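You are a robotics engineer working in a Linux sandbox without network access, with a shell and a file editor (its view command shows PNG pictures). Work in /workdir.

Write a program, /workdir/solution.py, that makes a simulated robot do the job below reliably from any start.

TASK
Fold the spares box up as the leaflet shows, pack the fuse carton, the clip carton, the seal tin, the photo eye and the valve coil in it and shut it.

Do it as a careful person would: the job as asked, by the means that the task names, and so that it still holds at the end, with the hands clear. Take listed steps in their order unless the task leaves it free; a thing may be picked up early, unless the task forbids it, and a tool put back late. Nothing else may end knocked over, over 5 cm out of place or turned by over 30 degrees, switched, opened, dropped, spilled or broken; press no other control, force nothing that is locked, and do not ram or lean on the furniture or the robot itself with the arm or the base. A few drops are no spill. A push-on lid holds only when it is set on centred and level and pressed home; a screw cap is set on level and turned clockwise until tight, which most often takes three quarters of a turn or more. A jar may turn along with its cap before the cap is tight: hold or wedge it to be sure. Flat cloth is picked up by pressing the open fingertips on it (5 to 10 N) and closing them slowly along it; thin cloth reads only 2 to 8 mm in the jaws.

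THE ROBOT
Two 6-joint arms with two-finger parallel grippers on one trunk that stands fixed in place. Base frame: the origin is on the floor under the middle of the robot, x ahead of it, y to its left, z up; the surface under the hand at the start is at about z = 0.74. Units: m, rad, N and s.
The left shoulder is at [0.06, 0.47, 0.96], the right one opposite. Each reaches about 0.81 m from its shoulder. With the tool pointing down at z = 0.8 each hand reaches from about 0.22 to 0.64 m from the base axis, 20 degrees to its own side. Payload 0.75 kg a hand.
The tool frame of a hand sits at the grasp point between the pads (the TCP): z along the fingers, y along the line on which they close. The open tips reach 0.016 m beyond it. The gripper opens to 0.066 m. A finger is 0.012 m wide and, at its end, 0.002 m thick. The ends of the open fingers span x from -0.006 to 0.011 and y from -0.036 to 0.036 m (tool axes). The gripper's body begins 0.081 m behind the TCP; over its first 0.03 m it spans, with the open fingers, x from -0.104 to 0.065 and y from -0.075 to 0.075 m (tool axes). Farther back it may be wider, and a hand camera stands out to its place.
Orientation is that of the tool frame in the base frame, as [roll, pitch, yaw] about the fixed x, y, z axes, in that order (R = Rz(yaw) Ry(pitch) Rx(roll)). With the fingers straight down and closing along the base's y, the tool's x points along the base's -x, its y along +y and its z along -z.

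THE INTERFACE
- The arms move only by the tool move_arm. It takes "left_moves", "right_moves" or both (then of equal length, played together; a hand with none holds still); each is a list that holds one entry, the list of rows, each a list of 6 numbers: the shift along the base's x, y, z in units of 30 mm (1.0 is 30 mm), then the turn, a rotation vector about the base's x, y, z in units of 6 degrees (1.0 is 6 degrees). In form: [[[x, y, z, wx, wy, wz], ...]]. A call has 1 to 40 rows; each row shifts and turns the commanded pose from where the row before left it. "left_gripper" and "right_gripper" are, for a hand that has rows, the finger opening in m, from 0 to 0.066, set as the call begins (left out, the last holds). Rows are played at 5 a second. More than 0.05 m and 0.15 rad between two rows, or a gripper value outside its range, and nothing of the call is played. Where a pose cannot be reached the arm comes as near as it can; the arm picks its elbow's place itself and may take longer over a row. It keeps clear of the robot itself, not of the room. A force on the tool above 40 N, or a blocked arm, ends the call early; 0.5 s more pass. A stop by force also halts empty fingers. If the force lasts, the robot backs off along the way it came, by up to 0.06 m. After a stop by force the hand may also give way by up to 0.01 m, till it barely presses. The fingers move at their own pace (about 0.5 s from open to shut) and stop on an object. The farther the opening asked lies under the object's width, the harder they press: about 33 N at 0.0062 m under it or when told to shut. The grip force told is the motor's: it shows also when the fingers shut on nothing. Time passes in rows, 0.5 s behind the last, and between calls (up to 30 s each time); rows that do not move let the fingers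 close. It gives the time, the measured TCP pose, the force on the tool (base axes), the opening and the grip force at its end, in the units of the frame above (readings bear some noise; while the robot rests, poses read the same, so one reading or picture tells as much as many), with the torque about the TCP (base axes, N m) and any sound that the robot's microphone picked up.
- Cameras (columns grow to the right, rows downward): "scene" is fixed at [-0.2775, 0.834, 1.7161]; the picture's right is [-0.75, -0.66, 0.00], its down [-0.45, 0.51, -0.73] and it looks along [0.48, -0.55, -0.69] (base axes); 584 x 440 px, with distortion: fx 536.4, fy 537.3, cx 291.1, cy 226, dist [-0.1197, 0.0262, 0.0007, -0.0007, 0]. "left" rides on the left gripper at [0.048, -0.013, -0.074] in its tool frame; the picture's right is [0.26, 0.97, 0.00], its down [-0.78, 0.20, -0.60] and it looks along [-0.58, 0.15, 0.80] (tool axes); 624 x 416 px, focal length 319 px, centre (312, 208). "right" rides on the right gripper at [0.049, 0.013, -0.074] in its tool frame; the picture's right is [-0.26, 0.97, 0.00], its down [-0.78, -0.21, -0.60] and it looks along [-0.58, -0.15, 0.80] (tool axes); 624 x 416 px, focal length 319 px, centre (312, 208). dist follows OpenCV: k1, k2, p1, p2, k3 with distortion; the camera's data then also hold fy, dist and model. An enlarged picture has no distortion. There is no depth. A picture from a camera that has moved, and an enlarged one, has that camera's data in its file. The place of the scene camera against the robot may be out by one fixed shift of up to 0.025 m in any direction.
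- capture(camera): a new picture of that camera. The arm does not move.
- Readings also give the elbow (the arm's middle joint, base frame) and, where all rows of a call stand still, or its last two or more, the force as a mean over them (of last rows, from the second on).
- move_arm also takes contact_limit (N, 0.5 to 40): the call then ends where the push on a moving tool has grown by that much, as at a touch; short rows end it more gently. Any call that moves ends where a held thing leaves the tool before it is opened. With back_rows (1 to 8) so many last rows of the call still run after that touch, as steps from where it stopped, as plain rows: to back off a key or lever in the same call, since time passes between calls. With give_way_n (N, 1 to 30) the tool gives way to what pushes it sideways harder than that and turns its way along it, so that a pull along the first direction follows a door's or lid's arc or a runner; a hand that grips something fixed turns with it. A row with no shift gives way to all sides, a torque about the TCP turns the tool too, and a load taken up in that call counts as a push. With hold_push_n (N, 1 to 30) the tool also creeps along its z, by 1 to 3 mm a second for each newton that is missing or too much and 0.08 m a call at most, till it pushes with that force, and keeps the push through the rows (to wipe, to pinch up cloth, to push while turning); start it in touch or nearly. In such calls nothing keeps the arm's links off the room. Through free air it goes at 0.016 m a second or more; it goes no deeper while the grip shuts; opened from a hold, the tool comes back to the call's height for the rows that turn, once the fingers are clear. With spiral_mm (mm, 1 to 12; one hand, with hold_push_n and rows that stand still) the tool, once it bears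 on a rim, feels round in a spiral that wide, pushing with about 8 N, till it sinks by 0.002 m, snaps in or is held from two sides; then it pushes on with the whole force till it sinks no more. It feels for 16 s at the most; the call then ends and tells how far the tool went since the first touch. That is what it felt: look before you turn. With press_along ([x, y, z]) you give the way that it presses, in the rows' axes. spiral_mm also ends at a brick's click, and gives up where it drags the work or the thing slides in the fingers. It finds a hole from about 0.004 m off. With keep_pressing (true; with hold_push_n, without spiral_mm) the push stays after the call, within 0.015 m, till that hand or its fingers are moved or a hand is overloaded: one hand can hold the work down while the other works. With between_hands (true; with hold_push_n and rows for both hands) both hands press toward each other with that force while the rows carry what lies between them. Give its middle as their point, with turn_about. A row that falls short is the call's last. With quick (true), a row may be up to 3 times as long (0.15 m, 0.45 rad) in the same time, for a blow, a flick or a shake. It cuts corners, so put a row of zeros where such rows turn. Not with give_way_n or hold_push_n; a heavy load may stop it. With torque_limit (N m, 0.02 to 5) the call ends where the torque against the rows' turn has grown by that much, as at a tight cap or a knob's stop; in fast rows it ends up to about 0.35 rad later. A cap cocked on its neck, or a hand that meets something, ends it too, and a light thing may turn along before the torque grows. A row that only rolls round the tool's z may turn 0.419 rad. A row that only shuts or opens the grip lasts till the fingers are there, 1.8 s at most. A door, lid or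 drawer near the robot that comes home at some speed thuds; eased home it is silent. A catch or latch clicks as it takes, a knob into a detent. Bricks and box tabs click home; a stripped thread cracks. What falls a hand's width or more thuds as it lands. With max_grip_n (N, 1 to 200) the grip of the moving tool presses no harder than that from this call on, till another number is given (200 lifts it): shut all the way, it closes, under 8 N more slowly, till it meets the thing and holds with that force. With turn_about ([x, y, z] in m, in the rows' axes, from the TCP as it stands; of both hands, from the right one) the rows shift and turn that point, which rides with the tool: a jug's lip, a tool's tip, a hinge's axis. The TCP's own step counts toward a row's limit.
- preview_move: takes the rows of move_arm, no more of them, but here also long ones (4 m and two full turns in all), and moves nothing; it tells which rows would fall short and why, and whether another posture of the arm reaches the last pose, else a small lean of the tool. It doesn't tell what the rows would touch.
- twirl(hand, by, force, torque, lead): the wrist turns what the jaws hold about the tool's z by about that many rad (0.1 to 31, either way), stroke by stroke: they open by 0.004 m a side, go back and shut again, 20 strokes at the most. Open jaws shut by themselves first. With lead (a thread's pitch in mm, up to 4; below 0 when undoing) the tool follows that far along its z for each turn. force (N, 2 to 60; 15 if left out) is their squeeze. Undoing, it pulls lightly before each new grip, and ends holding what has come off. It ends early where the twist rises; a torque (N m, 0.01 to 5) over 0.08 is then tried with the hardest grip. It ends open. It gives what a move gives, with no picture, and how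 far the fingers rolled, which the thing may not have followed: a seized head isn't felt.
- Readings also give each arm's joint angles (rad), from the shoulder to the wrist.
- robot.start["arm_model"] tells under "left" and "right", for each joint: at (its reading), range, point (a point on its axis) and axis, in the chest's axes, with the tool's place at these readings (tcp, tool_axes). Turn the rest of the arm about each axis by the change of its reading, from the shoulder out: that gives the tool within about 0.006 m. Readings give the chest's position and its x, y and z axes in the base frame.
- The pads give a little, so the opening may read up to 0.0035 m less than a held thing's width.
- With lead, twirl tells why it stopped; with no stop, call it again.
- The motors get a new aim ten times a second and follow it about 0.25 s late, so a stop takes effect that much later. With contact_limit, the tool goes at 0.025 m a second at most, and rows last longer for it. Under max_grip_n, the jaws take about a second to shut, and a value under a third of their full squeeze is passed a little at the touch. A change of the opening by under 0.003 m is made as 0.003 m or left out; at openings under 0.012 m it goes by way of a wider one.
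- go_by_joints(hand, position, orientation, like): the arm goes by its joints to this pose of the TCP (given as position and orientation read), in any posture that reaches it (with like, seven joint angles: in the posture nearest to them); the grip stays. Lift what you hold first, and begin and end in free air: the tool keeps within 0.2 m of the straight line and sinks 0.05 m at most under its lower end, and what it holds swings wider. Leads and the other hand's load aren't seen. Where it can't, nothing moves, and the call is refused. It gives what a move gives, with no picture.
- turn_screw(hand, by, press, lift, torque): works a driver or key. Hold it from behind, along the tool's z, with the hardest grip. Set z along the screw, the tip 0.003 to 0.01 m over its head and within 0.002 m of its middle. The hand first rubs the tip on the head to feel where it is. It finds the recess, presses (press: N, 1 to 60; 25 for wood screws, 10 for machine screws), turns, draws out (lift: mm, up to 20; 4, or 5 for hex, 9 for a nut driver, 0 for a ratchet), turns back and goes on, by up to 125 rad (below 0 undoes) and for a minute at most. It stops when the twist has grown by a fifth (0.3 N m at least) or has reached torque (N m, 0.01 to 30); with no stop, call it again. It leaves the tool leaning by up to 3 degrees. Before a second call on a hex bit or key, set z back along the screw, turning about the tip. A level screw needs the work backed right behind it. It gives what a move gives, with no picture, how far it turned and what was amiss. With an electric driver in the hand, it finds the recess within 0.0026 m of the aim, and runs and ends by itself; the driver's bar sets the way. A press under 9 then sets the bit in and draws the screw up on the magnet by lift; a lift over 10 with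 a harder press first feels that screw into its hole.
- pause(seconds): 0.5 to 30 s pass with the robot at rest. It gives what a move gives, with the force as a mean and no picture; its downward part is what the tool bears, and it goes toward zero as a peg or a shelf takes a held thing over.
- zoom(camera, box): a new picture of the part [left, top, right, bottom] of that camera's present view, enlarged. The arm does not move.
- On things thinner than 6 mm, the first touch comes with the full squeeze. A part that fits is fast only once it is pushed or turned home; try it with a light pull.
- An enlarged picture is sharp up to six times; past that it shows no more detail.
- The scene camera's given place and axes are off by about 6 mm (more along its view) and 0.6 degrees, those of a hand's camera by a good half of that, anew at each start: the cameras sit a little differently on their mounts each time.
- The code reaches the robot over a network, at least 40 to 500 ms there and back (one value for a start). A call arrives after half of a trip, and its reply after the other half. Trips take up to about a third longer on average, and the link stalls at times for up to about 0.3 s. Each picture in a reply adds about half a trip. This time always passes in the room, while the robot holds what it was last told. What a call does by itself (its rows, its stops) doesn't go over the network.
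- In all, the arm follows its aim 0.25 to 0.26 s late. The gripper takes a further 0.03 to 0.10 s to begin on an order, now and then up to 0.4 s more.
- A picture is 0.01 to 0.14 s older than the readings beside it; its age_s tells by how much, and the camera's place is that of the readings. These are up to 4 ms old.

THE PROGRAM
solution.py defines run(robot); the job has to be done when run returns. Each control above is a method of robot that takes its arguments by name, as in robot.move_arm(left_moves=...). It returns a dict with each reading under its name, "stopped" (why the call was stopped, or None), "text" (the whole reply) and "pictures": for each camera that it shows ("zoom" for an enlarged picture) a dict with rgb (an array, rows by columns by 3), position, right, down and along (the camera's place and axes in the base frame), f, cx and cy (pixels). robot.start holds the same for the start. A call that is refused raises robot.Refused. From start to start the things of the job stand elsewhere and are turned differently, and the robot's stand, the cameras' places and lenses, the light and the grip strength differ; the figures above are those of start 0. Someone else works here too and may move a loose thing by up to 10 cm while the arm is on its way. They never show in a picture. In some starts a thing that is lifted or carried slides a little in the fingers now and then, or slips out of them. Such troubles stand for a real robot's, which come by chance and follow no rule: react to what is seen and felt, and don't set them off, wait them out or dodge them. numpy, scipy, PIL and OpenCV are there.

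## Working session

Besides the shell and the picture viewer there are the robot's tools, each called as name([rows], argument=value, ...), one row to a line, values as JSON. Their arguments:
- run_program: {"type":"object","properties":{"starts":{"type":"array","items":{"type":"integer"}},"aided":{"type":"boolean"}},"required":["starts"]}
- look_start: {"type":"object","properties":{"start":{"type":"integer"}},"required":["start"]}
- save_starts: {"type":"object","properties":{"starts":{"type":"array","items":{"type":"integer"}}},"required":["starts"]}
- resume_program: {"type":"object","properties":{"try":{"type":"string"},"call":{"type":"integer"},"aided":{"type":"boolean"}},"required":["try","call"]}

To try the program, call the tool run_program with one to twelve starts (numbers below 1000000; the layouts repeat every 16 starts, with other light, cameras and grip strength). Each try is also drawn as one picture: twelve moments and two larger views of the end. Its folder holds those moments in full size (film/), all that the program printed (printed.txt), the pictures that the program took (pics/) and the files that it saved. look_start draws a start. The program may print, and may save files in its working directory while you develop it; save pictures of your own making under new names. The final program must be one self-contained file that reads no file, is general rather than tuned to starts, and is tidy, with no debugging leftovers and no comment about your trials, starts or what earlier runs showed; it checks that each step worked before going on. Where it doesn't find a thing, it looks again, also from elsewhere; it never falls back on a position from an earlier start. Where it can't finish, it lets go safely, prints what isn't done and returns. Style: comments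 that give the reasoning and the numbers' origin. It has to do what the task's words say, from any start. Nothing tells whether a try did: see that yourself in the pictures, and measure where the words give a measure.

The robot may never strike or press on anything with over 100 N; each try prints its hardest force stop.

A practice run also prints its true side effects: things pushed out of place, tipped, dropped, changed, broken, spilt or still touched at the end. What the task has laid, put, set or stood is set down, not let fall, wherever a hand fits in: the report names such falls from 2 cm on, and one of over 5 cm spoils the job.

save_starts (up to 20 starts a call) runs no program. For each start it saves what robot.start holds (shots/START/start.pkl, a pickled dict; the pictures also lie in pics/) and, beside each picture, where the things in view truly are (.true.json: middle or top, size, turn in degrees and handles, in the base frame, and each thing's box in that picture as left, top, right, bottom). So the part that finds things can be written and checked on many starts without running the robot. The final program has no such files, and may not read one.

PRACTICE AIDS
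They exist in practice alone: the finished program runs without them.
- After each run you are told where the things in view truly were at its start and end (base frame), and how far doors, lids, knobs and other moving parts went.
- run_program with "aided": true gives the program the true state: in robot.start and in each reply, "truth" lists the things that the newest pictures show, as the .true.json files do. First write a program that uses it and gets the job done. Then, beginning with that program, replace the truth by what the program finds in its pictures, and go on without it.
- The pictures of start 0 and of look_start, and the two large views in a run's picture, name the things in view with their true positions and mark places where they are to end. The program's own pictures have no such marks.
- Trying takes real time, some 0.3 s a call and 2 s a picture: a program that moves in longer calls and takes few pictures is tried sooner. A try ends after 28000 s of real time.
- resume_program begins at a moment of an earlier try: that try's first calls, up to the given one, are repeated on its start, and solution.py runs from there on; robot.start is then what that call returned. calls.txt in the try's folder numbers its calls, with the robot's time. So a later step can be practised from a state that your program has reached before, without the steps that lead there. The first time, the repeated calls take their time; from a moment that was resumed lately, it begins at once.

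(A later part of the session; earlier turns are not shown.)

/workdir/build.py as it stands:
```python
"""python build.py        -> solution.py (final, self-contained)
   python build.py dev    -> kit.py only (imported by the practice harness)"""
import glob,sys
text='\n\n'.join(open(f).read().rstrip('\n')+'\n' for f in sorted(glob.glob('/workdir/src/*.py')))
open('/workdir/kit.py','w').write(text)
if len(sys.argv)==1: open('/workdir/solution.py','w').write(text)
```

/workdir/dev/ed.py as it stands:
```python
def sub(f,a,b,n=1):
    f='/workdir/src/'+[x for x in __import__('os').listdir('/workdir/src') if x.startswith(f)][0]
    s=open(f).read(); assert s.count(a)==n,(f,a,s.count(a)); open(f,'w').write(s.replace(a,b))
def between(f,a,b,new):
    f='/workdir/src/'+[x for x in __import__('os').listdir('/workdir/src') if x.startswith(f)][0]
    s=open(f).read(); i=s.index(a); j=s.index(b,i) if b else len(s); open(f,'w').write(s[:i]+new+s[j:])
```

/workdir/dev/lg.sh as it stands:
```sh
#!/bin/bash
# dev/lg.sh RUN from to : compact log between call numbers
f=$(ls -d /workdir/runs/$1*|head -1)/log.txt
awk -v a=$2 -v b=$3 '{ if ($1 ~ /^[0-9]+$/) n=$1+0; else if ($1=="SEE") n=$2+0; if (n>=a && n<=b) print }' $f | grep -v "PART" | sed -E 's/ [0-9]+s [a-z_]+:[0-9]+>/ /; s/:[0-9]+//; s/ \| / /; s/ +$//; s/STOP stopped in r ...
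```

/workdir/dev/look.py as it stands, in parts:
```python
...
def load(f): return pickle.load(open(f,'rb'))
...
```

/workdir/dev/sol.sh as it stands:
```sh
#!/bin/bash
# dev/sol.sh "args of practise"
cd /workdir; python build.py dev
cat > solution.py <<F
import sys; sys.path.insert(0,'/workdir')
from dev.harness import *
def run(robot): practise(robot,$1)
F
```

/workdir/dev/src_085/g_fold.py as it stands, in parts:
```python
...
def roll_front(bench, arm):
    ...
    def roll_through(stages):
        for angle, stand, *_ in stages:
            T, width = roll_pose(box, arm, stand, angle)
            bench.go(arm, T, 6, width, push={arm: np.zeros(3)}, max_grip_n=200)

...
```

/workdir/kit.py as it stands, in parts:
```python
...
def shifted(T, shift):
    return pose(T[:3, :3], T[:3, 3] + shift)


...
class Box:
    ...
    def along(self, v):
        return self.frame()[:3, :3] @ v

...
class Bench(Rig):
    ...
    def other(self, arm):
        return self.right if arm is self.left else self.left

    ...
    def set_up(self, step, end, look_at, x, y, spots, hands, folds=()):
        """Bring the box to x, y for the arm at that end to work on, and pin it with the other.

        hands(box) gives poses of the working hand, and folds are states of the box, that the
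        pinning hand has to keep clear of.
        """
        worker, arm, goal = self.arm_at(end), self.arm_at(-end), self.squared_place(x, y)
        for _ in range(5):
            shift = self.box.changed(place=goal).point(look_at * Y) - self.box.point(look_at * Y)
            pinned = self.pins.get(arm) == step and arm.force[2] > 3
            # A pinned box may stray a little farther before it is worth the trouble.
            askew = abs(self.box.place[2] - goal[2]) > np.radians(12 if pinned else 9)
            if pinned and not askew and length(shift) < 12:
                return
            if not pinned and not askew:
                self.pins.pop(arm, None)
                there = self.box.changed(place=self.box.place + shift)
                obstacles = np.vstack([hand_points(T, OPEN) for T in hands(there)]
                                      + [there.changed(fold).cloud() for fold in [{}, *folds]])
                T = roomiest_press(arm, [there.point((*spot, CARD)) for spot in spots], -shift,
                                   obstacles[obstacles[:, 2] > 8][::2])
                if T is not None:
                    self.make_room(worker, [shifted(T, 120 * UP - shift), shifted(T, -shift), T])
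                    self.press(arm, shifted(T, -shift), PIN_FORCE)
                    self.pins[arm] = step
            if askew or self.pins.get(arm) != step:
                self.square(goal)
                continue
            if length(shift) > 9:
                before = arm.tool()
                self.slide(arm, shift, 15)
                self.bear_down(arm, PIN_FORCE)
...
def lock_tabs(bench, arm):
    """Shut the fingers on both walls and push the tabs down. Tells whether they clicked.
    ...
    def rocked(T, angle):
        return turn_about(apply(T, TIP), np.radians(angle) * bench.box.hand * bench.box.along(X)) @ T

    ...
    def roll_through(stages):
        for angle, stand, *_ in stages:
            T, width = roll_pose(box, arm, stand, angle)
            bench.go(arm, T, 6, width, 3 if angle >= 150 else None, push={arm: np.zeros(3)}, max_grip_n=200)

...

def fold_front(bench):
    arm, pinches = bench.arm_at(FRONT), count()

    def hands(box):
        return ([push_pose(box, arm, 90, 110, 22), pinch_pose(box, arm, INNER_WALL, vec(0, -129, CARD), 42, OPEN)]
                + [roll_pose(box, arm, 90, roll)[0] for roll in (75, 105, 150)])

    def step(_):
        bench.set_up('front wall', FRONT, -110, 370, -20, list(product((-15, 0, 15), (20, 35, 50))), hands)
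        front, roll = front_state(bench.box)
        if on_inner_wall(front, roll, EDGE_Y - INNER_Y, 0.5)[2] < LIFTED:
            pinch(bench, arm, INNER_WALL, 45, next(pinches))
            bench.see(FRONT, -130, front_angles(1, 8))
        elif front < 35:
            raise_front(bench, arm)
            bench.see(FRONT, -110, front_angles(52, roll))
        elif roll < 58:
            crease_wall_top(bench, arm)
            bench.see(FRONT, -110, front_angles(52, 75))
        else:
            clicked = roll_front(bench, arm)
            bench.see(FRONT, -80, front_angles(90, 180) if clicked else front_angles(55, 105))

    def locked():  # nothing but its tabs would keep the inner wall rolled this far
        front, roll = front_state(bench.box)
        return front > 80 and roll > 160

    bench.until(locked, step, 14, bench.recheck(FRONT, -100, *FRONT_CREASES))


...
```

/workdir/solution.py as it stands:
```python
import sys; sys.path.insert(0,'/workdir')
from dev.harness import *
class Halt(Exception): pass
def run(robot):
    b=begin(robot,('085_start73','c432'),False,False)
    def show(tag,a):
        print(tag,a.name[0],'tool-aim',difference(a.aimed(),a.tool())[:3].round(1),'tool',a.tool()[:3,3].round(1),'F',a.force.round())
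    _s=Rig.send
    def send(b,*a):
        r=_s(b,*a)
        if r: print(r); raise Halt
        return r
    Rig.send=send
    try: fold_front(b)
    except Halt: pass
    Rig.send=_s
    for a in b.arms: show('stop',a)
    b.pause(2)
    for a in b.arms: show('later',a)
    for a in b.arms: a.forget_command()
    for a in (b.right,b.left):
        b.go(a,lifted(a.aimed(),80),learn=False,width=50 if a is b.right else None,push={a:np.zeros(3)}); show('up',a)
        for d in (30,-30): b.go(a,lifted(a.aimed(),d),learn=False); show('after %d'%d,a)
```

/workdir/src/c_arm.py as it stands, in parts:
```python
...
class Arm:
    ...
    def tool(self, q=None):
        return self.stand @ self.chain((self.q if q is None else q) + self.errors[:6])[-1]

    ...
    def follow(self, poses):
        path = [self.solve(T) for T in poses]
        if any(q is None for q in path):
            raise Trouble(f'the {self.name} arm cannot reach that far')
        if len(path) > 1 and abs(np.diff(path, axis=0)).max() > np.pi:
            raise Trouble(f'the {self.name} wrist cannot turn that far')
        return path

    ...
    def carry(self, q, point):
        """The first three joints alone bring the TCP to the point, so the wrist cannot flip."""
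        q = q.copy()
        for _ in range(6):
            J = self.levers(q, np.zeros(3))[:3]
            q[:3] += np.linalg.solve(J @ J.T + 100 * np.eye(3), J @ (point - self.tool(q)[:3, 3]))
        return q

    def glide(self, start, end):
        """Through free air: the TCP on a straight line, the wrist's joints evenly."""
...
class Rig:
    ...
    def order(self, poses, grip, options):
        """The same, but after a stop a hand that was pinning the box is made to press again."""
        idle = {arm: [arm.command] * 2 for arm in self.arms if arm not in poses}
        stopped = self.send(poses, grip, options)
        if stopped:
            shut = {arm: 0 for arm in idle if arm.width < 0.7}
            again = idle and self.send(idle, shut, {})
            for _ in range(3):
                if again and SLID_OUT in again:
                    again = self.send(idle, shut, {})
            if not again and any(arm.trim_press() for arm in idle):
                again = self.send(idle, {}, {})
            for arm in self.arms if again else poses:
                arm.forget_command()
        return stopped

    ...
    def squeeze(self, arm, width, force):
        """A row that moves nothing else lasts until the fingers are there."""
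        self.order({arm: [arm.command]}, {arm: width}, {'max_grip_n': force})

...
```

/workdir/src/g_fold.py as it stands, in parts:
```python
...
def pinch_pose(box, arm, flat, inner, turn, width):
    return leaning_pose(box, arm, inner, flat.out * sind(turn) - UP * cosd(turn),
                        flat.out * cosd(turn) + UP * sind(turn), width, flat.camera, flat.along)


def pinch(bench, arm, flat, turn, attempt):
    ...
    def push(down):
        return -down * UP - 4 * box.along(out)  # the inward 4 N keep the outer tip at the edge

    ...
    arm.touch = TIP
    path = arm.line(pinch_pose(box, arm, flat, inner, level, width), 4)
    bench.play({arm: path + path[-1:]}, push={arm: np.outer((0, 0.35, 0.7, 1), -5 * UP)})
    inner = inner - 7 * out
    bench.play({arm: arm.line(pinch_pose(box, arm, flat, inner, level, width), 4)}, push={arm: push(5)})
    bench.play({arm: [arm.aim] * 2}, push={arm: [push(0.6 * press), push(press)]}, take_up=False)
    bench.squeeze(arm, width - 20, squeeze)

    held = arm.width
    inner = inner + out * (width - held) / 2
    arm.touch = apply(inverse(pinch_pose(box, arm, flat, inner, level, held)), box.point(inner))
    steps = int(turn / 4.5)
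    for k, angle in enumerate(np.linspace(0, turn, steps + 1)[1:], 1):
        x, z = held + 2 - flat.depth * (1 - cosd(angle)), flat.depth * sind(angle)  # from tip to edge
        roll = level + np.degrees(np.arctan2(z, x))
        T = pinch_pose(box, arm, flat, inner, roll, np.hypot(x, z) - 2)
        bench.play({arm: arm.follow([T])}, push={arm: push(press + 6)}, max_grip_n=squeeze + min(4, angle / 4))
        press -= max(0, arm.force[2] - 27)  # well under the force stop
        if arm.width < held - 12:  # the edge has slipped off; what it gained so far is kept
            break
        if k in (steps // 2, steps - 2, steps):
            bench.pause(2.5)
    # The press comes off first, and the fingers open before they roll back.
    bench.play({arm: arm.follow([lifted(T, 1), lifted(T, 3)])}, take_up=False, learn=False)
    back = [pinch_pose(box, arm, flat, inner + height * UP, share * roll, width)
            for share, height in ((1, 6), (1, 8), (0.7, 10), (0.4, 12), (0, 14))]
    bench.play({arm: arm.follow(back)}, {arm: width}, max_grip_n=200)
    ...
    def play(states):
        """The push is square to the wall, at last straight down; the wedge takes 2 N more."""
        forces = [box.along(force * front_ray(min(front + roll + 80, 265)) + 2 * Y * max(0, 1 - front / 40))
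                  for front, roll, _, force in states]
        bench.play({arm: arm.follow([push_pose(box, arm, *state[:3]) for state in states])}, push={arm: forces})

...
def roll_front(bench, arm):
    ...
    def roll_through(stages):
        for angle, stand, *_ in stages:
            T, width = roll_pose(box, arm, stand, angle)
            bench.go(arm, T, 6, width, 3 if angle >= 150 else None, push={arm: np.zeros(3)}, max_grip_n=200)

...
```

```bash
cd /workdir; python - <<'E'
import sys; sys.path.insert(0,'dev')
from ed import *
sub('g',"bench.go(arm, T, 6, width, 3 if angle >= 150 else None, push={arm: np.zeros(3)}, max_grip_n=200)","bench.go(arm, T, 6, width, push={arm: np.zeros(3)}, max_grip_n=200)")
sub('g','''        T = pinch_pose(box, arm, flat, inner, roll, np.hypot(x, z) - 2)
        bench.play({arm: arm.follow([T])}, push={arm: push(press + 6)}, max_grip_n=squeeze + min(4, angle / 4))
        press -= max(0, arm.force[2] - 27)  # well under the force stop
''','''        T = pinch_pose(box, arm, flat, inner, roll, np.hypot(x, z) - 2)
        bench.play({arm: arm.follow([T])}, push={arm: push(press + 6)}, max_grip_n=squeeze + min(4, angle / 4))
        press -= max(0, arm.force[2] - 27) if arm.load.any() else 8  # well under the force stop, which ends the load
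''')
sub('g','''    held = arm.width
    inner = inner + out * (width - held) / 2
''','''    held = arm.width
    press -= 0 if arm.load.any() else 8
    inner = inner + out * (width - held) / 2
''')
E
sed -n 16,62p src/g_fold.py; dev/sol.sh "resume=('085_start73','c432'),first=8,last=8,scene=False,cap=70"
```

```text
    return leaning_pose(box, arm, inner, flat.out * sind(turn) - UP * cosd(turn),
                        flat.out * cosd(turn) + UP * sind(turn), width, flat.camera, flat.along)


def pinch(bench, arm, flat, turn, attempt):
    """Raise a flat panel's edge, under which no finger fits yet.

    One fingertip presses just inside the crease, the other stands on the table against the
    edge. The hand squeezes the panel between them and rolls about the inner tip.
    """
    box, out = bench.box, flat.out
    press, squeeze, rock = PINCHES[attempt % len(PINCHES)]
    width = min(OPEN, flat.depth + 13)
    level = rock - np.degrees(CARD / width)  # the outer tip stands lower by the card's thickness
    inner = flat.hinge + out * (flat.depth + 5 - width) + (CARD + 0.5) * UP

    def push(down):
        return -down * UP - 4 * box.along(out)  # the inward 4 N keep the outer tip at the edge

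    bench.travel(arm, pinch_pose(box, arm, flat, inner + 8 * UP, level, width), width)
    bench.settle(arm, 1)
    arm.touch = TIP
    path = arm.line(pinch_pose(box, arm, flat, inner, level, width), 4)
    bench.play({arm: path + path[-1:]}, push={arm: np.outer((0, 0.35, 0.7, 1), -5 * UP)})
    inner = inner - 7 * out
    bench.play({arm: arm.line(pinch_pose(box, arm, flat, inner, level, width), 4)}, push={arm: push(5)})
    bench.play({arm: [arm.aim] * 2}, push={arm: [push(0.6 * press), push(press)]}, take_up=False)
    bench.squeeze(arm, width - 20, squeeze)

    held = arm.width
    press -= 0 if arm.load.any() else 8
    inner = inner + out * (width - held) / 2
    arm.touch = apply(inverse(pinch_pose(box, arm, flat, inner, level, held)), box.point(inner))
    steps = int(turn / 4.5)
    for k, angle in enumerate(np.linspace(0, turn, steps + 1)[1:], 1):
        x, z = held + 2 - flat.depth * (1 - cosd(angle)), flat.depth * sind(angle)  # from tip to edge
        roll = level + np.degrees(np.arctan2(z, x))
        T = pinch_pose(box, arm, flat, inner, roll, np.hypot(x, z) - 2)
        bench.play({arm: arm.follow([T])}, push={arm: push(press + 6)}, max_grip_n=squeeze + min(4, angle / 4))
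        press -= max(0, arm.force[2] - 27) if arm.load.any() else 8  # well under the force stop, which ends the load
        if arm.width < held - 12:  # the edge has slipped off; what it gained so far is kept
            break
        if k in (steps // 2, steps - 2, steps):
            bench.pause(2.5)
    # The press comes off first, and the fingers open before they roll back.
    bench.play({arm: arm.follow([lifted(T, 1), lifted(T, 3)])}, take_up=False, learn=False)
    back = [pinch_pose(box, arm, flat, inner + height * UP, share * roll, width)
```

```bash
cd /workdir; python - <<'E'
import sys; sys.path.insert(0,'dev')
from ed import *
sub('g','''        press -= max(0, arm.force[2] - 27) if arm.load.any() else 8  # well under the force stop, which ends the load
''','')
sub('g','''    press -= 0 if arm.load.any() else 8
''','')
sub('g','''        T = pinch_pose(box, arm, flat, inner, roll, np.hypot(x, z) - 2)
''','''        T = pinch_pose(box, arm, flat, inner, roll, np.hypot(x, z) - 2)
        # The press is kept well under the force stop. An arm without load has just been stopped.
        press -= max(0, arm.force[2] - 27) if arm.load.any() else 8
''')
E
dev/sol.sh "resume=('085_start73','c432'),first=8,last=8,scene=False,cap=70"
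```

```text
(no output)
```

resume_program(try="085_start73", call=432, aided=true)

```text
start 73: the program ran to its end; ended at 988 s after 46 calls; force stops 0; side effects: kit carton is still touched; picture: runs/091_start73/film.png
truly, at the start (base frame, m): spares box middle [0.331, -0.058, 0.741], turned -3.0 degrees; fuse carton middle [0.321, -0.367, 0.75], turned -157.0 degrees; spares box inside top [0.331, -0.056, 0.743], turned -3.0 degrees; clip carton middle [0.256, 0.324, 0.75], turned 84.0 degrees; seal tin middle [0.398, -0.429, 0.749], turned -11.0 degrees; photo eye middle [0.453, -0.286, 0.75], turned 78.0 degrees; valve coil middle [0.35, 0.328, 0.751], turned 132.0 degrees; spares box inner wall middle [0.322, -0.225, 0.741], turned to -0.0 degrees (shut 90.0, open 0.0); spares box right front ear middle [0.448, -0.171, 0.741], turned to -0.0 degrees (shut 90.0, open 0.0); spares box back wall middle [0.336, 0.05, 0.741], turned to -0.0 degrees (shut 90.0, open 0.0); spares box wall top middle [0.324, -0.196, 0.741], turned to -0.0 degrees (shut 90.0, open 0.0); spares box left back ear middle [0.213, 0.056, 0.741], turned to 0.0 degrees (shut 90.0, open 0.0); spares box front wall middle [0.325, -0.166, 0.741], turned to -0.0 degrees (shut 90.0, open 0.0); spares box lid middle [0.341, 0.153, 0.741], turned to 0.0 degrees (shut 90.0, open 0.0); spares box left side middle [0.208, -0.052, 0.741], turned to 0.0 degrees (shut 90.0, open 0.0); spares box left lid wing middle [0.229, 0.162, 0.741], turned to 0.0 degrees (shut 90.0, open 0.0)
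truly, at the end (base frame, m): spares box middle [0.386, -0.015, 0.741], turned -5.0 degrees; fuse carton middle [0.321, -0.367, 0.75], turned -157.0 degrees; spares box inside top [0.386, -0.013, 0.743], turned -5.0 degrees; clip carton middle [0.488, 0.433, 0.75], turned 84.0 degrees; seal tin middle [0.398, -0.429, 0.749], turned -11.0 degrees; photo eye middle [0.487, -0.366, 0.75], turned 81.0 degrees; valve coil middle [0.398, 0.435, 0.751], turned 130.0 degrees; spares box back wall middle [0.395, 0.093, 0.742], turned to 0.0 degrees (shut 90.0, open 0.0); spares box right back ear middle [0.46, 0.057, 0.769], turned to 90.3 degrees (shut 90.0, open 0.0); spares box left back ear middle [0.326, 0.068, 0.768], turned to 90.0 degrees (shut 90.0, open 0.0); spares box right side middle [0.483, -0.023, 0.768], turned to 88.8 degrees (shut 90.0, open 0.0); spares box left side middle [0.29, -0.007, 0.768], turned to 89.7 degrees (shut 90.0, open 0.0); spares box inner wall middle [0.38, -0.09, 0.77], turned to 99.5 degrees (shut 90.0, open 0.0); spares box front wall middle [0.38, -0.097, 0.768], turned to 89.6 degrees (shut 90.0, open 0.0); spares box wall top middle [0.38, -0.093, 0.795], turned to 79.6 degrees (shut 90.0, open 0.0); spares box right front ear middle [0.447, -0.099, 0.769], turned to 89.6 degrees (shut 90.0, open 0.0)
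truly, parts that move: spares box inner wall turns from 90 (shut) to 0 (open) degrees: -0 at the start, -0 to 109.6 on the way, 99.5 at the end; spares box right front ear turns from 90 (shut) to 0 (open) degrees: -0 at the start, -0 to 91.4 on the way, 89.6 at the end; spares box back wall turns from 90 (shut) to 0 (open) degrees: -0 at the start, -0 to -0 on the way, 0 at the end; spares box wall top turns from 90 (shut) to 0 (open) degrees: -0 at the start, -0 to 97.6 on the way, 79.6 at the end; spares box left back ear turns from 90 (shut) to 0 (open) degrees: 0 at the start, 0 to 90 on the way, 90 at the end; spares box front wall turns from 90 (shut) to 0 (open) degrees: -0 at the start, -0 to 90.5 on the way, 89.6 at the end; spares box lid turns from 90 (shut) to 0 (open) degrees: 0 at the start, 0 to 0 on the way, -0 at the end; spares box left side turns from 90 (shut) to 0 (open) degrees: 0 at the start, 0 to 89.8 on the way, 89.7 at the end
real 140 s calls 8:45 total 477
```

```bash
cd /workdir; dev/lg.sh 091_start73 437 500 170
```

```text
437 arc r [3,-45,72,3,-90,36] e2.9 w57/1 F[1,-3,-3] fw=79 wt=63
438 roll_through r [2,-42,67,2,-87,42] e3.8 w52/0 F[-4,-6,2] fw=83 wt=64
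439 roll_through r [0,-39,53,1,-86,40] e2.7 w49/0 F[-4,-6,2] fw=86 wt=76 iw=24
440 roll_through r [0,-39,39,0,-82,36] e1.8 w44/0 F[-5,-6,3] fw=90 wt=88 iw=28 nfe=90 fs=89 ffe=91
441 roll_through r [1,-44,29,0,-83,31] e2.7 w39/1 F[-5,-7,6] wt=96 iw=35 fs=90
442 roll_through r [0,-50,17,1,-83,21] e0.9 w33/2 F[3,4,2] wt=97 iw=52 B=(383,-18,741,-6,0)  STOP 3 (right hand): the held thing left the tool; the comma
443 roll_through l [0,52,4] e5.8 w0/16 F[0,0,14] ffe=90
444 roll_through r [0,-51,16,0,-83,20] e0.6 w32/1 F[5,5,3] wt=98
445 roll_through r [1,-57,16,1,-83,20] e3.1 w26/7 F[-5,-7,4] iw=60
446 lock_tabs r [1,-61,17,1,-83,19] e1.1 w23/18 F[5,5,1] fw=89 wt=94 iw=67 <89.0 94.0 160.7>
447 lock_tabs r [2,-61,18,2,-83,19] e1.1 w21/18 F[3,3,-2] wt=92 iw=70 fs=89 <88.9 91.6 161.8>
448 lock_tabs r [2,-64,19,2,-83,19] e0.6 w19/19 F[4,5,1] wt=86 iw=79 <88.8 85.5 164.8>
449 lock_tabs r [1,-66,20,1,-82,19] e0.8 w16/14 F[5,6,-1] wt=80 iw=88 <88.8 79.7 167.7>
450 lock_tabs r [1,-66,20,1,-82,18] e1.9 w16/13 F[5,7,1] wt=79 iw=90 <88.9 78.8 168.3>
451 lock_tabs r [1,-67,21,1,-82,18] e1.3 w15/12 F[7,7,-1] wt=77 iw=92 <88.9 77.2 169.2>
452 lock_tabs r [1,-68,20,1,-83,18] e1.4 w15/20 F[7,8,-1] wt=76 iw=94 <89.0 76.3 169.9>
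453 lock_tabs r [2,-68,20,2,-82,19] e2.2 w15/20 F[-5,-5,8]  <89.0 76.2 170.1>
454 lock_tabs r [1,-67,19,1,-82,18] e4.4 w15/19 F[-7,-9,16]  <89.0 75.9 170.2>
455 lock_tabs r [2,-67,18,2,-82,18] e7.2 w15/20 F[-9,-10,18] fw=90 wt=73 iw=98 <90.4 72.8 170.3>
456 lock_tabs r [1,-67,17,1,-82,18] e9.6 w15/20 F[-9,-10,20] wt=72 <90.5 72.5 170.5>
457 relax r [1,-67,17,1,-82,19] e0.4 w15/20 F[-1,-1,6]  <90.5 72.3 170.6>
458 roll_through r [-2,-53,14,-1,-85,18] e3.6 w32/1 F[-5,-7,2] fw=88 wt=75 iw=80
459 roll_through r [-1,-47,20,-1,-85,23] e6.5 w38/1 F[6,7,-4] fw=87 wt=71 iw=75 ffe=89
460 roll_through r [1,-41,35,1,-86,33] e3.0 w45/1 F[5,7,-5] fw=84 wt=64 iw=63 fs=88
461 roll_through r [2,-43,49,2,-89,36] e3.4 w49/1 F[6,4,-4] fw=79 wt=58 iw=57
462 roll_through r [1,-43,63,1,-89,38] e1.7 w52/1 F[6,4,-5] fw=78
463 roll_through r [1,-41,55,0,-88,41] e3.5 w49/1 F[-4,-7,1] fw=82
464 roll_through r [1,-39,41,1,-83,39] e3.9 w44/1 F[-5,-7,2] fw=88 wt=60 ffe=90
465 roll_through r [0,-43,29,0,-82,32] e3.3 w39/1 F[-5,-8,4] fw=90 wt=69 iw=65
466 roll_through r [2,-52,17,2,-82,21] e2.0 w30/2 F[-4,-9,5] wt=78 iw=74 fs=89 B=(384,-17,741,-5,0)
467 roll_through r [0,-56,12,0,-83,16] e1.0 w27/2 F[-4,-8,3] wt=81 iw=80 ffe=91
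468 lock_tabs r [1,-69,15,1,-80,16] e4.1 w12/16 F[0,-3,4] wt=69 iw=109 nfe=91 B=(384,-16,741,-5,0) <90.5 68.6 177.2>
469 lock_tabs r [3,-71,15,3,-80,16] e5.4 w10/13 F[0,-5,0] wt=70 iw=110 nfe=90 ffe=90 B=(385,-16,741,-5,0) <90.4 70.5 180.1>
470 lock_tabs r [3,-71,13,3,-81,15] e6.5 w11/17 F[-10,-15,10] wt=76 iw=104 <90.5 76.5 180.3>
471 lock_tabs r [4,-70,13,4,-82,16] e8.3 w13/20 F[-11,-18,14] wt=80 iw=101 B=(386,-15,741,-5,0) <90.5 79.7 180.4> click, click
472 relax r [4,-70,12,4,-82,15] e0.5 w13/20 F[0,-2,4]  <90.5 79.7 180.4>
473 roll_front r [-1,-59,10,0,-88,17] e5.2 w30/0 F[0,2,1] iw=100
474 travel r [9,-137,100,5,-166,105] e5.5 w30/0 F[5,6,-2]
475 travel r [-22,-169,225,43,-161,218] e2.9 w66/0 F[-5,-4,-2]
  SEE 477 ok [387.  -16.4  -4.9] err [ 1.2 -0.8 -0.2] front wall 90(90) wall top 94(80) inner wall 94(100) near front ear 86(90) far front ear 85(90)
CKPT 9 call 477
```

```bash
cd /workdir; python - <<'E'
import sys; sys.path.insert(0,'dev')
from ed import *
sub('g','''    for _ in range(6):
        if arm.width > 12:
            bench.go(arm, shifted(rocked(arm.tool(), 3), bench.box.along((0, -1, 1))), width=0, learn=False)
''','''    for _ in range(6):
        nearly = arm.width < 12.5  # two walls and an ear between them are 10 mm thick
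        bench.go(arm, shifted(rocked(arm.tool(), 3), bench.box.along((0, -1, 1))), width=0, learn=False)
        if nearly:
            break
''')
between('g','    for _ in range(3):\n        roll_through(ROLL','def fold_front','''    for _ in range(5):
        roll_through(ROLL_STAGES[ROLL_STAGES[:, 0] > roll + 5])
        if lock_tabs(bench, arm):
            bench.squeeze(arm, 30, 200)
            return True
        # A try that fell short has still worked the inner crease, which eases the next one.
        roll = 135
        roll_through(ROLL_STAGES[ROLL_STAGES[:, 0] >= roll][-2::-1])
        if not bench.other(arm).load.any():  # no longer pinned, the box may have moved
            break
    # The sprung wall would hook a finger that left upward, so the hand goes back as it came.
    roll_through(ROLL_STAGES[(ROLL_STAGES[:, 0] < roll) & (ROLL_STAGES[:, 0] >= 90)][::-1])
    arc((84, 90), (40, 90))
    return False


''')
E
dev/sol.sh "resume=[('085_start73','c432'),('085_start77','c443'),('084_start69','c454'),('084_start72','c478'),('084_start66','c398'),('085_start80','c400'),('084_start65','c461')],first=8,last=8,scene=False,cap=110"; ls runs/085_start77/c443.ckpt runs/084_start66/c398.ckpt runs/085_start80/c400.ckpt runs/084_start72/c478.ckpt
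```

```text
runs/084_start66/c398.ckpt
runs/084_start72/c478.ckpt
runs/085_start77/c443.ckpt
runs/085_start80/c400.ckpt
```

resume_program(try="085_start73", call=432, aided=true)

```text
start 73: the program ran to its end; ended at 983 s after 42 calls; force stops 0; side effects: kit carton is still touched; picture: runs/092_start73/film.png
truly, at the start (base frame, m): spares box middle [0.331, -0.058, 0.741], turned -3.0 degrees; fuse carton middle [0.321, -0.367, 0.75], turned -157.0 degrees; spares box inside top [0.331, -0.056, 0.743], turned -3.0 degrees; clip carton middle [0.256, 0.324, 0.75], turned 84.0 degrees; seal tin middle [0.398, -0.429, 0.749], turned -11.0 degrees; photo eye middle [0.453, -0.286, 0.75], turned 78.0 degrees; valve coil middle [0.35, 0.328, 0.751], turned 132.0 degrees; spares box inner wall middle [0.322, -0.225, 0.741], turned to -0.0 degrees (shut 90.0, open 0.0); spares box right front ear middle [0.448, -0.171, 0.741], turned to -0.0 degrees (shut 90.0, open 0.0); spares box back wall middle [0.336, 0.05, 0.741], turned to -0.0 degrees (shut 90.0, open 0.0); spares box wall top middle [0.324, -0.196, 0.741], turned to -0.0 degrees (shut 90.0, open 0.0); spares box left back ear middle [0.213, 0.056, 0.741], turned to 0.0 degrees (shut 90.0, open 0.0); spares box front wall middle [0.325, -0.166, 0.741], turned to -0.0 degrees (shut 90.0, open 0.0); spares box lid middle [0.341, 0.153, 0.741], turned to 0.0 degrees (shut 90.0, open 0.0); spares box left side middle [0.208, -0.052, 0.741], turned to 0.0 degrees (shut 90.0, open 0.0); spares box left lid wing middle [0.229, 0.162, 0.741], turned to 0.0 degrees (shut 90.0, open 0.0)
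truly, at the end (base frame, m): spares box middle [0.387, -0.015, 0.741], turned -4.0 degrees; fuse carton middle [0.321, -0.367, 0.75], turned -157.0 degrees; spares box inside top [0.387, -0.013, 0.743], turned -4.0 degrees; clip carton middle [0.488, 0.433, 0.75], turned 84.0 degrees; seal tin middle [0.398, -0.429, 0.749], turned -11.0 degrees; photo eye middle [0.487, -0.366, 0.75], turned 81.0 degrees; valve coil middle [0.398, 0.435, 0.751], turned 130.0 degrees; spares box back wall middle [0.395, 0.093, 0.742], turned to 0.0 degrees (shut 90.0, open 0.0); spares box right back ear middle [0.461, 0.058, 0.769], turned to 90.3 degrees (shut 90.0, open 0.0); spares box left back ear middle [0.326, 0.068, 0.768], turned to 90.0 degrees (shut 90.0, open 0.0); spares box right side middle [0.484, -0.023, 0.768], turned to 88.9 degrees (shut 90.0, open 0.0); spares box left side middle [0.291, -0.008, 0.768], turned to 89.5 degrees (shut 90.0, open 0.0); spares box inner wall middle [0.381, -0.09, 0.77], turned to 99.4 degrees (shut 90.0, open 0.0); spares box front wall middle [0.381, -0.097, 0.768], turned to 89.6 degrees (shut 90.0, open 0.0); spares box wall top middle [0.381, -0.093, 0.795], turned to 79.7 degrees (shut 90.0, open 0.0); spares box right front ear middle [0.449, -0.098, 0.769], turned to 89.6 degrees (shut 90.0, open 0.0)
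truly, parts that move: spares box inner wall turns from 90 (shut) to 0 (open) degrees: -0 at the start, -0 to 110.6 on the way, 99.4 at the end; spares box right front ear turns from 90 (shut) to 0 (open) degrees: -0 at the start, -0 to 91.5 on the way, 89.6 at the end; spares box back wall turns from 90 (shut) to 0 (open) degrees: -0 at the start, -0 to -0 on the way, 0 at the end; spares box wall top turns from 90 (shut) to 0 (open) degrees: -0 at the start, -0 to 97.7 on the way, 79.7 at the end; spares box left back ear turns from 90 (shut) to 0 (open) degrees: 0 at the start, 0 to 90 on the way, 90 at the end; spares box front wall turns from 90 (shut) to 0 (open) degrees: -0 at the start, -0 to 90.5 on the way, 89.6 at the end; spares box lid turns from 90 (shut) to 0 (open) degrees: 0 at the start, 0 to 0 on the way, -0 at the end; spares box left side turns from 90 (shut) to 0 (open) degrees: 0 at the start, 0 to 89.8 on the way, 89.5 at the end
resume ('085_start73', 'c432') 0.002
real 97 s calls 8:41 total 473
```

resume_program(try="084_start66", call=398, aided=true)

```text
start 66: the program ran to its end; ended at 1031 s after 49 calls; force stops 0; side effects: kit carton is still touched; picture: runs/093_start66/film.png
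truly, at the start (base frame, m): spares box middle [0.397, -0.009, 0.741], turned 2.0 degrees; fuse carton middle [0.383, -0.287, 0.75], turned -97.0 degrees; spares box inside top [0.397, -0.008, 0.743], turned 2.0 degrees; clip carton middle [0.562, 0.375, 0.75], turned 79.0 degrees; seal tin middle [0.538, -0.311, 0.749], turned -177.0 degrees; photo eye middle [0.584, -0.224, 0.75], turned 178.0 degrees; valve coil middle [0.451, 0.382, 0.751], turned 46.0 degrees; spares box lid middle [0.388, 0.202, 0.741], turned to 0.0 degrees (shut 90.0, open 0.0); spares box back wall middle [0.393, 0.099, 0.741], turned to -0.0 degrees (shut 90.0, open 0.0); spares box left lid wing middle [0.276, 0.2, 0.741], turned to 0.0 degrees (shut 90.0, open 0.0); spares box inner wall middle [0.404, -0.177, 0.741], turned to -0.0 degrees (shut 90.0, open 0.0); spares box right lid wing middle [0.5, 0.21, 0.741], turned to 0.0 degrees (shut 90.0, open 0.0); spares box wall top middle [0.403, -0.147, 0.741], turned to -0.0 degrees (shut 90.0, open 0.0); spares box left back ear middle [0.27, 0.093, 0.741], turned to 0.0 degrees (shut 90.0, open 0.0); spares box right back ear middle [0.515, 0.103, 0.741], turned to 0.0 degrees (shut 90.0, open 0.0); spares box front wall middle [0.402, -0.117, 0.741], turned to -0.0 degrees (shut 90.0, open 0.0)
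truly, at the end (base frame, m): spares box middle [0.378, -0.014, 0.741], turned 2.0 degrees; spares box inside top [0.378, -0.013, 0.743], turned 2.0 degrees; clip carton middle [0.562, 0.375, 0.75], turned 79.0 degrees; seal tin middle [0.404, -0.372, 0.749], turned -177.0 degrees; photo eye middle [0.394, -0.471, 0.75], turned -153.0 degrees; valve coil middle [0.403, 0.43, 0.751], turned 43.0 degrees; spares box back wall middle [0.373, 0.094, 0.742], turned to 0.0 degrees (shut 90.0, open 0.0); spares box right back ear middle [0.442, 0.067, 0.769], turned to 88.8 degrees (shut 90.0, open 0.0); spares box left back ear middle [0.307, 0.061, 0.769], turned to 89.8 degrees (shut 90.0, open 0.0); spares box right side middle [0.475, -0.011, 0.768], turned to 88.8 degrees (shut 90.0, open 0.0); spares box left side middle [0.281, -0.018, 0.768], turned to 88.8 degrees (shut 90.0, open 0.0); spares box inner wall middle [0.381, -0.089, 0.77], turned to 99.4 degrees (shut 90.0, open 0.0); spares box front wall middle [0.381, -0.096, 0.768], turned to 89.6 degrees (shut 90.0, open 0.0); spares box wall top middle [0.381, -0.093, 0.795], turned to 79.7 degrees (shut 90.0, open 0.0); spares box right front ear middle [0.448, -0.09, 0.769], turned to 89.6 degrees (shut 90.0, open 0.0); spares box left front ear middle [0.313, -0.095, 0.769], turned to 89.6 degrees (shut 90.0, open 0.0)
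truly, parts that move: spares box lid turns from 90 (shut) to 0 (open) degrees: 0 at the start, 0 to 0 on the way, -0 at the end; spares box back wall turns from 90 (shut) to 0 (open) degrees: -0 at the start, -1.1 to 0.6 on the way, 0 at the end; spares box left lid wing turns from 90 (shut) to 0 (open) degrees: 0 at the start, 0 to 0.1 on the way, 0.1 at the end; spares box inner wall turns from 90 (shut) to 0 (open) degrees: -0 at the start, -0.1 to 109.9 on the way, 99.4 at the end; spares box right lid wing turns from 90 (shut) to 0 (open) degrees: 0 at the start, 0 to 0.1 on the way, 0.1 at the end; spares box wall top turns from 90 (shut) to 0 (open) degrees: -0 at the start, -0 to 97.8 on the way, 79.7 at the end; spares box left back ear turns from 90 (shut) to 0 (open) degrees: 0 at the start, -32.7 to 152.1 on the way, 89.8 at the end; spares box right back ear turns from 90 (shut) to 0 (open) degrees: 0 at the start, -28.7 to 152.4 on the way, 88.8 at the end
resume ('084_start66', 'c398') 0.0
real 133 s calls 8:48 total 446
```

```bash
cd /workdir; for r in 092 093; do dev/lg.sh $r 0 900 170 | grep -v " l \[" | sed -n '/roll_through/,$p' | tail -n +4 | sed -E 's/ (nfe|ffe|fs|ns|wt|iw|fw)=[0-9]+//g; s/ B=\([^)]*\)//; s/STOP.*/STOP/' ; done
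```

```text
441 roll_through r [2,-44,28,1,-83,31] e2.8 w39/6 F[-4,-6,5]
442 roll_through r [2,-56,17,2,-81,20] e2.5 w26/6 F[2,0,2]  STOP
444 roll_through r [0,-49,16,0,-82,20] e1.2 w33/1 F[5,6,0]
445 roll_through r [0,-56,15,0,-82,20] e3.0 w26/16 F[-4,-7,4]
446 lock_tabs r [0,-58,17,0,-81,20] e0.2 w23/18 F[3,3,0] <89.4 92.7 160.6>
447 lock_tabs r [0,-60,18,0,-81,19] e0.9 w20/17 F[6,4,2] <88.8 88.4 163.3>
448 lock_tabs r [0,-63,19,0,-81,19] e0.8 w18/18 F[5,3,2] <88.8 84.0 165.5>
449 lock_tabs r [0,-64,20,0,-81,19] e0.9 w16/14 F[4,5,0] <88.9 79.3 168.0>
450 lock_tabs r [0,-64,21,0,-80,19] e1.4 w16/14 F[4,6,2] <88.9 78.5 168.4>
451 lock_tabs r [-1,-65,21,0,-80,19] e1.5 w15/13 F[4,5,0] <88.9 77.4 169.1>
452 lock_tabs r [0,-66,21,0,-81,19] e1.2 w15/11 F[5,5,-1]  <88.9 77.2 169.2>
453 lock_tabs r [0,-65,21,0,-80,19] e1.7 w15/20 F[-5,-8,9]  <89.0 77.2 169.3>
454 lock_tabs r [0,-65,20,0,-81,19] e4.1 w15/20 F[-8,-10,12]  <89.0 77.0 169.5>
455 lock_tabs r [0,-65,19,0,-80,19] e6.5 w15/20 F[-10,-12,18] <90.5 73.5 169.5>
456 lock_tabs r [0,-64,18,1,-80,19] e9.7 w16/20 F[-10,-13,20] <90.5 73.3 169.7>
457 relax r [1,-65,18,1,-80,19] e0.8 w16/20 F[0,-2,6] <90.5 73.1 169.8>
458 roll_through r [-2,-51,15,-1,-83,19] e1.9 w32/1 F[-5,-6,3]
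459 roll_through r [-2,-43,21,-2,-82,24] e5.3 w40/0 F[4,7,0]
460 roll_through r [-1,-52,19,-1,-83,23] e2.6 w31/2 F[-5,-6,4]
461 roll_through r [0,-59,14,1,-81,17] e1.0 w23/9 F[-5,-5,6]
462 lock_tabs r [3,-70,16,3,-79,17] e4.1 w9/20 F[1,1,3] <90.4 69.4 180.0>
463 lock_tabs r [3,-71,16,3,-79,17] e1.2 w9/20 F[5,6,-2]  <90.3 69.4 180.0>
464 lock_tabs r [3,-71,17,3,-79,17] e1.1 w8/20 F[5,6,-2]  <90.2 69.4 180.0>
465 lock_tabs r [3,-71,15,3,-80,16] e1.4 w9/20 F[-4,-5,4] <90.4 73.1 180.2>
466 lock_tabs r [3,-70,14,3,-81,16] e4.1 w10/20 F[-9,-12,9] <90.5 78.5 180.4>
467 lock_tabs r [4,-70,15,4,-82,17] e7.9 w12/20 F[-10,-13,14] <90.5 79.7 180.4> click, click
468 relax r [4,-70,15,4,-82,17] e0.3 w13/20 F[-5,-5,2] <90.5 79.7 180.4>
469 roll_front r [4,-61,12,4,-90,18] e1.3 w30/0 F[3,4,0]
470 travel r [14,-142,99,11,-170,104] e2.9 w30/0 F[6,6,-1]
471 travel r [-21,-166,227,44,-159,220] e2.9 w66/0 F[-6,-4,-2]
  SEE 473 ok [387.5 -16.6  -4.5] err [ 0.9 -0.7 -0.1] front wall 90(90) wall top 95(80) inner wall 93(99) near front ear 86(90) far front ear 85(90)
CKPT 9 call 473
405 roll_through r [3,-44,29,3,-84,31] e3.8 w40/2 F[-4,-8,5]
406 roll_through r [4,-53,19,4,-84,23] e5.0 w31/3 F[2,3,2]  STOP
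408 roll_through r [4,-53,18,3,-84,22] e4.4 w31/3 F[4,2,4]
409 roll_through r [3,-57,15,3,-85,19] e3.8 w28/3 F[-3,-6,6]
410 lock_tabs r [3,-60,16,3,-84,19] e0.3 w24/19 F[4,4,4] <89.5 94.1 160.0>
411 lock_tabs r [3,-62,18,3,-83,19] e0.7 w21/18 F[5,4,2] <88.8 89.2 163.0>
412 lock_tabs r [3,-65,19,3,-83,19] e1.0 w18/16 F[5,4,2] <88.8 82.7 166.2>
413 lock_tabs r [3,-66,19,3,-83,18] e1.4 w17/13 F[7,6,0] <88.9 79.8 167.7>
414 lock_tabs r [3,-70,19,3,-83,18] e1.1 w13/19 F[5,4,1] <89.4 71.4 173.6>
415 lock_tabs r [3,-71,19,3,-83,17] e1.4 w12/16 F[6,5,-2] <89.6 69.7 176.0>
416 lock_tabs r [2,-72,19,2,-83,17] e2.1 w11/15 F[6,6,0] <89.8 69.8 177.6>
417 lock_tabs r [2,-73,18,2,-83,17] e1.3 w10/14 F[-4,-7,11] <89.8 69.8 177.7>
418 lock_tabs r [3,-72,18,3,-83,17] e3.6 w10/13 F[-6,-10,16] <89.8 69.8 177.8>
419 lock_tabs r [3,-72,15,3,-83,15] e4.5 w10/14 F[-6,-11,16]  <89.8 69.7 177.9>
420 lock_tabs r [4,-72,12,4,-83,13] e5.2 w11/15 F[-6,-11,18] <90.5 68.8 178.0>
421 relax r [3,-74,12,4,-83,13] e0.9 w9/10 F[0,-1,1] <90.2 70.4 180.3>
422 roll_through r [-5,-52,11,-4,-84,15] e7.2 w32/1 F[-4,-8,1]
423 roll_through r [-4,-45,20,-4,-84,23] e6.7 w39/0 F[6,7,-4]
424 roll_through r [0,-52,19,0,-83,22] e2.4 w31/2 F[-5,-10,3]
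425 roll_through r [3,-57,15,3,-84,19] e3.9 w27/2 F[-5,-8,5]
426 lock_tabs r [5,-72,16,5,-81,17] e5.4 w9/21 F[5,1,-2] <90.4 70.3 180.1>
427 lock_tabs r [5,-72,16,5,-81,17] e1.7 w9/21 F[6,7,-1]  <90.3 70.2 180.1>
428 lock_tabs r [5,-72,17,5,-81,17] e1.2 w9/21 F[6,6,-3]  <90.3 70.2 180.1>
429 lock_tabs r [5,-71,16,5,-80,17] e2.3 w9/21 F[-6,-9,4] <90.4 73.5 180.2>
430 lock_tabs r [5,-71,15,5,-81,17] e4.3 w10/21 F[-8,-12,10] <90.5 75.7 180.3>
431 lock_tabs r [7,-71,15,7,-83,17] e7.3 w12/22 F[-8,-13,12] <90.5 77.0 180.3>
432 lock_tabs r [7,-70,13,7,-84,17] e9.5 w14/21 F[-10,-16,17] <90.5 78.6 180.4>
433 relax r [8,-71,13,8,-85,17] e0.8 w15/21 F[-4,-7,3] <90.5 79.0 180.4>
434 roll_through r [-3,-49,13,-3,-81,17] e4.8 w33/0 F[6,7,-3]
435 roll_through r [0,-44,25,0,-82,27] e1.3 w39/0 F[5,8,-3]
436 roll_through r [0,-50,20,0,-82,24] e4.1 w33/0 F[-4,-6,1]
437 roll_through r [0,-56,13,0,-84,17] e0.8 w29/0 F[-4,-7,1]
438 lock_tabs r [2,-68,15,2,-77,16] e3.3 w9/21 F[6,6,-1] <90.4 79.9 180.4> click, click
439 lock_tabs r [3,-69,15,3,-77,15] e1.4 w9/21 F[6,8,-2]  <90.0 79.9 180.4>
440 lock_tabs r [3,-68,15,3,-77,16] e1.4 w9/21 F[5,7,-2]  <90.0 79.9 180.4>
441 relax r [2,-69,15,2,-78,15] e0.9 w9/21 F[2,1,0]  <90.0 79.9 180.4>
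442 roll_front r [2,-59,14,3,-89,16] e1.1 w30/0 F[1,1,-1]
443 travel r [2,-138,102,-1,-168,102] e2.6 w30/0 F[4,5,-2]
444 travel r [-31,-163,225,34,-162,218] e3.6 w66/0 F[-4,-4,0]
  SEE 446 ok [377.1 -10.4   2.3] err [ 0.3  0.1 -0. ] front wall 90(90) wall top 95(80) inner wall 94(99) near front ear 85(90)
CKPT 9 call 446
```

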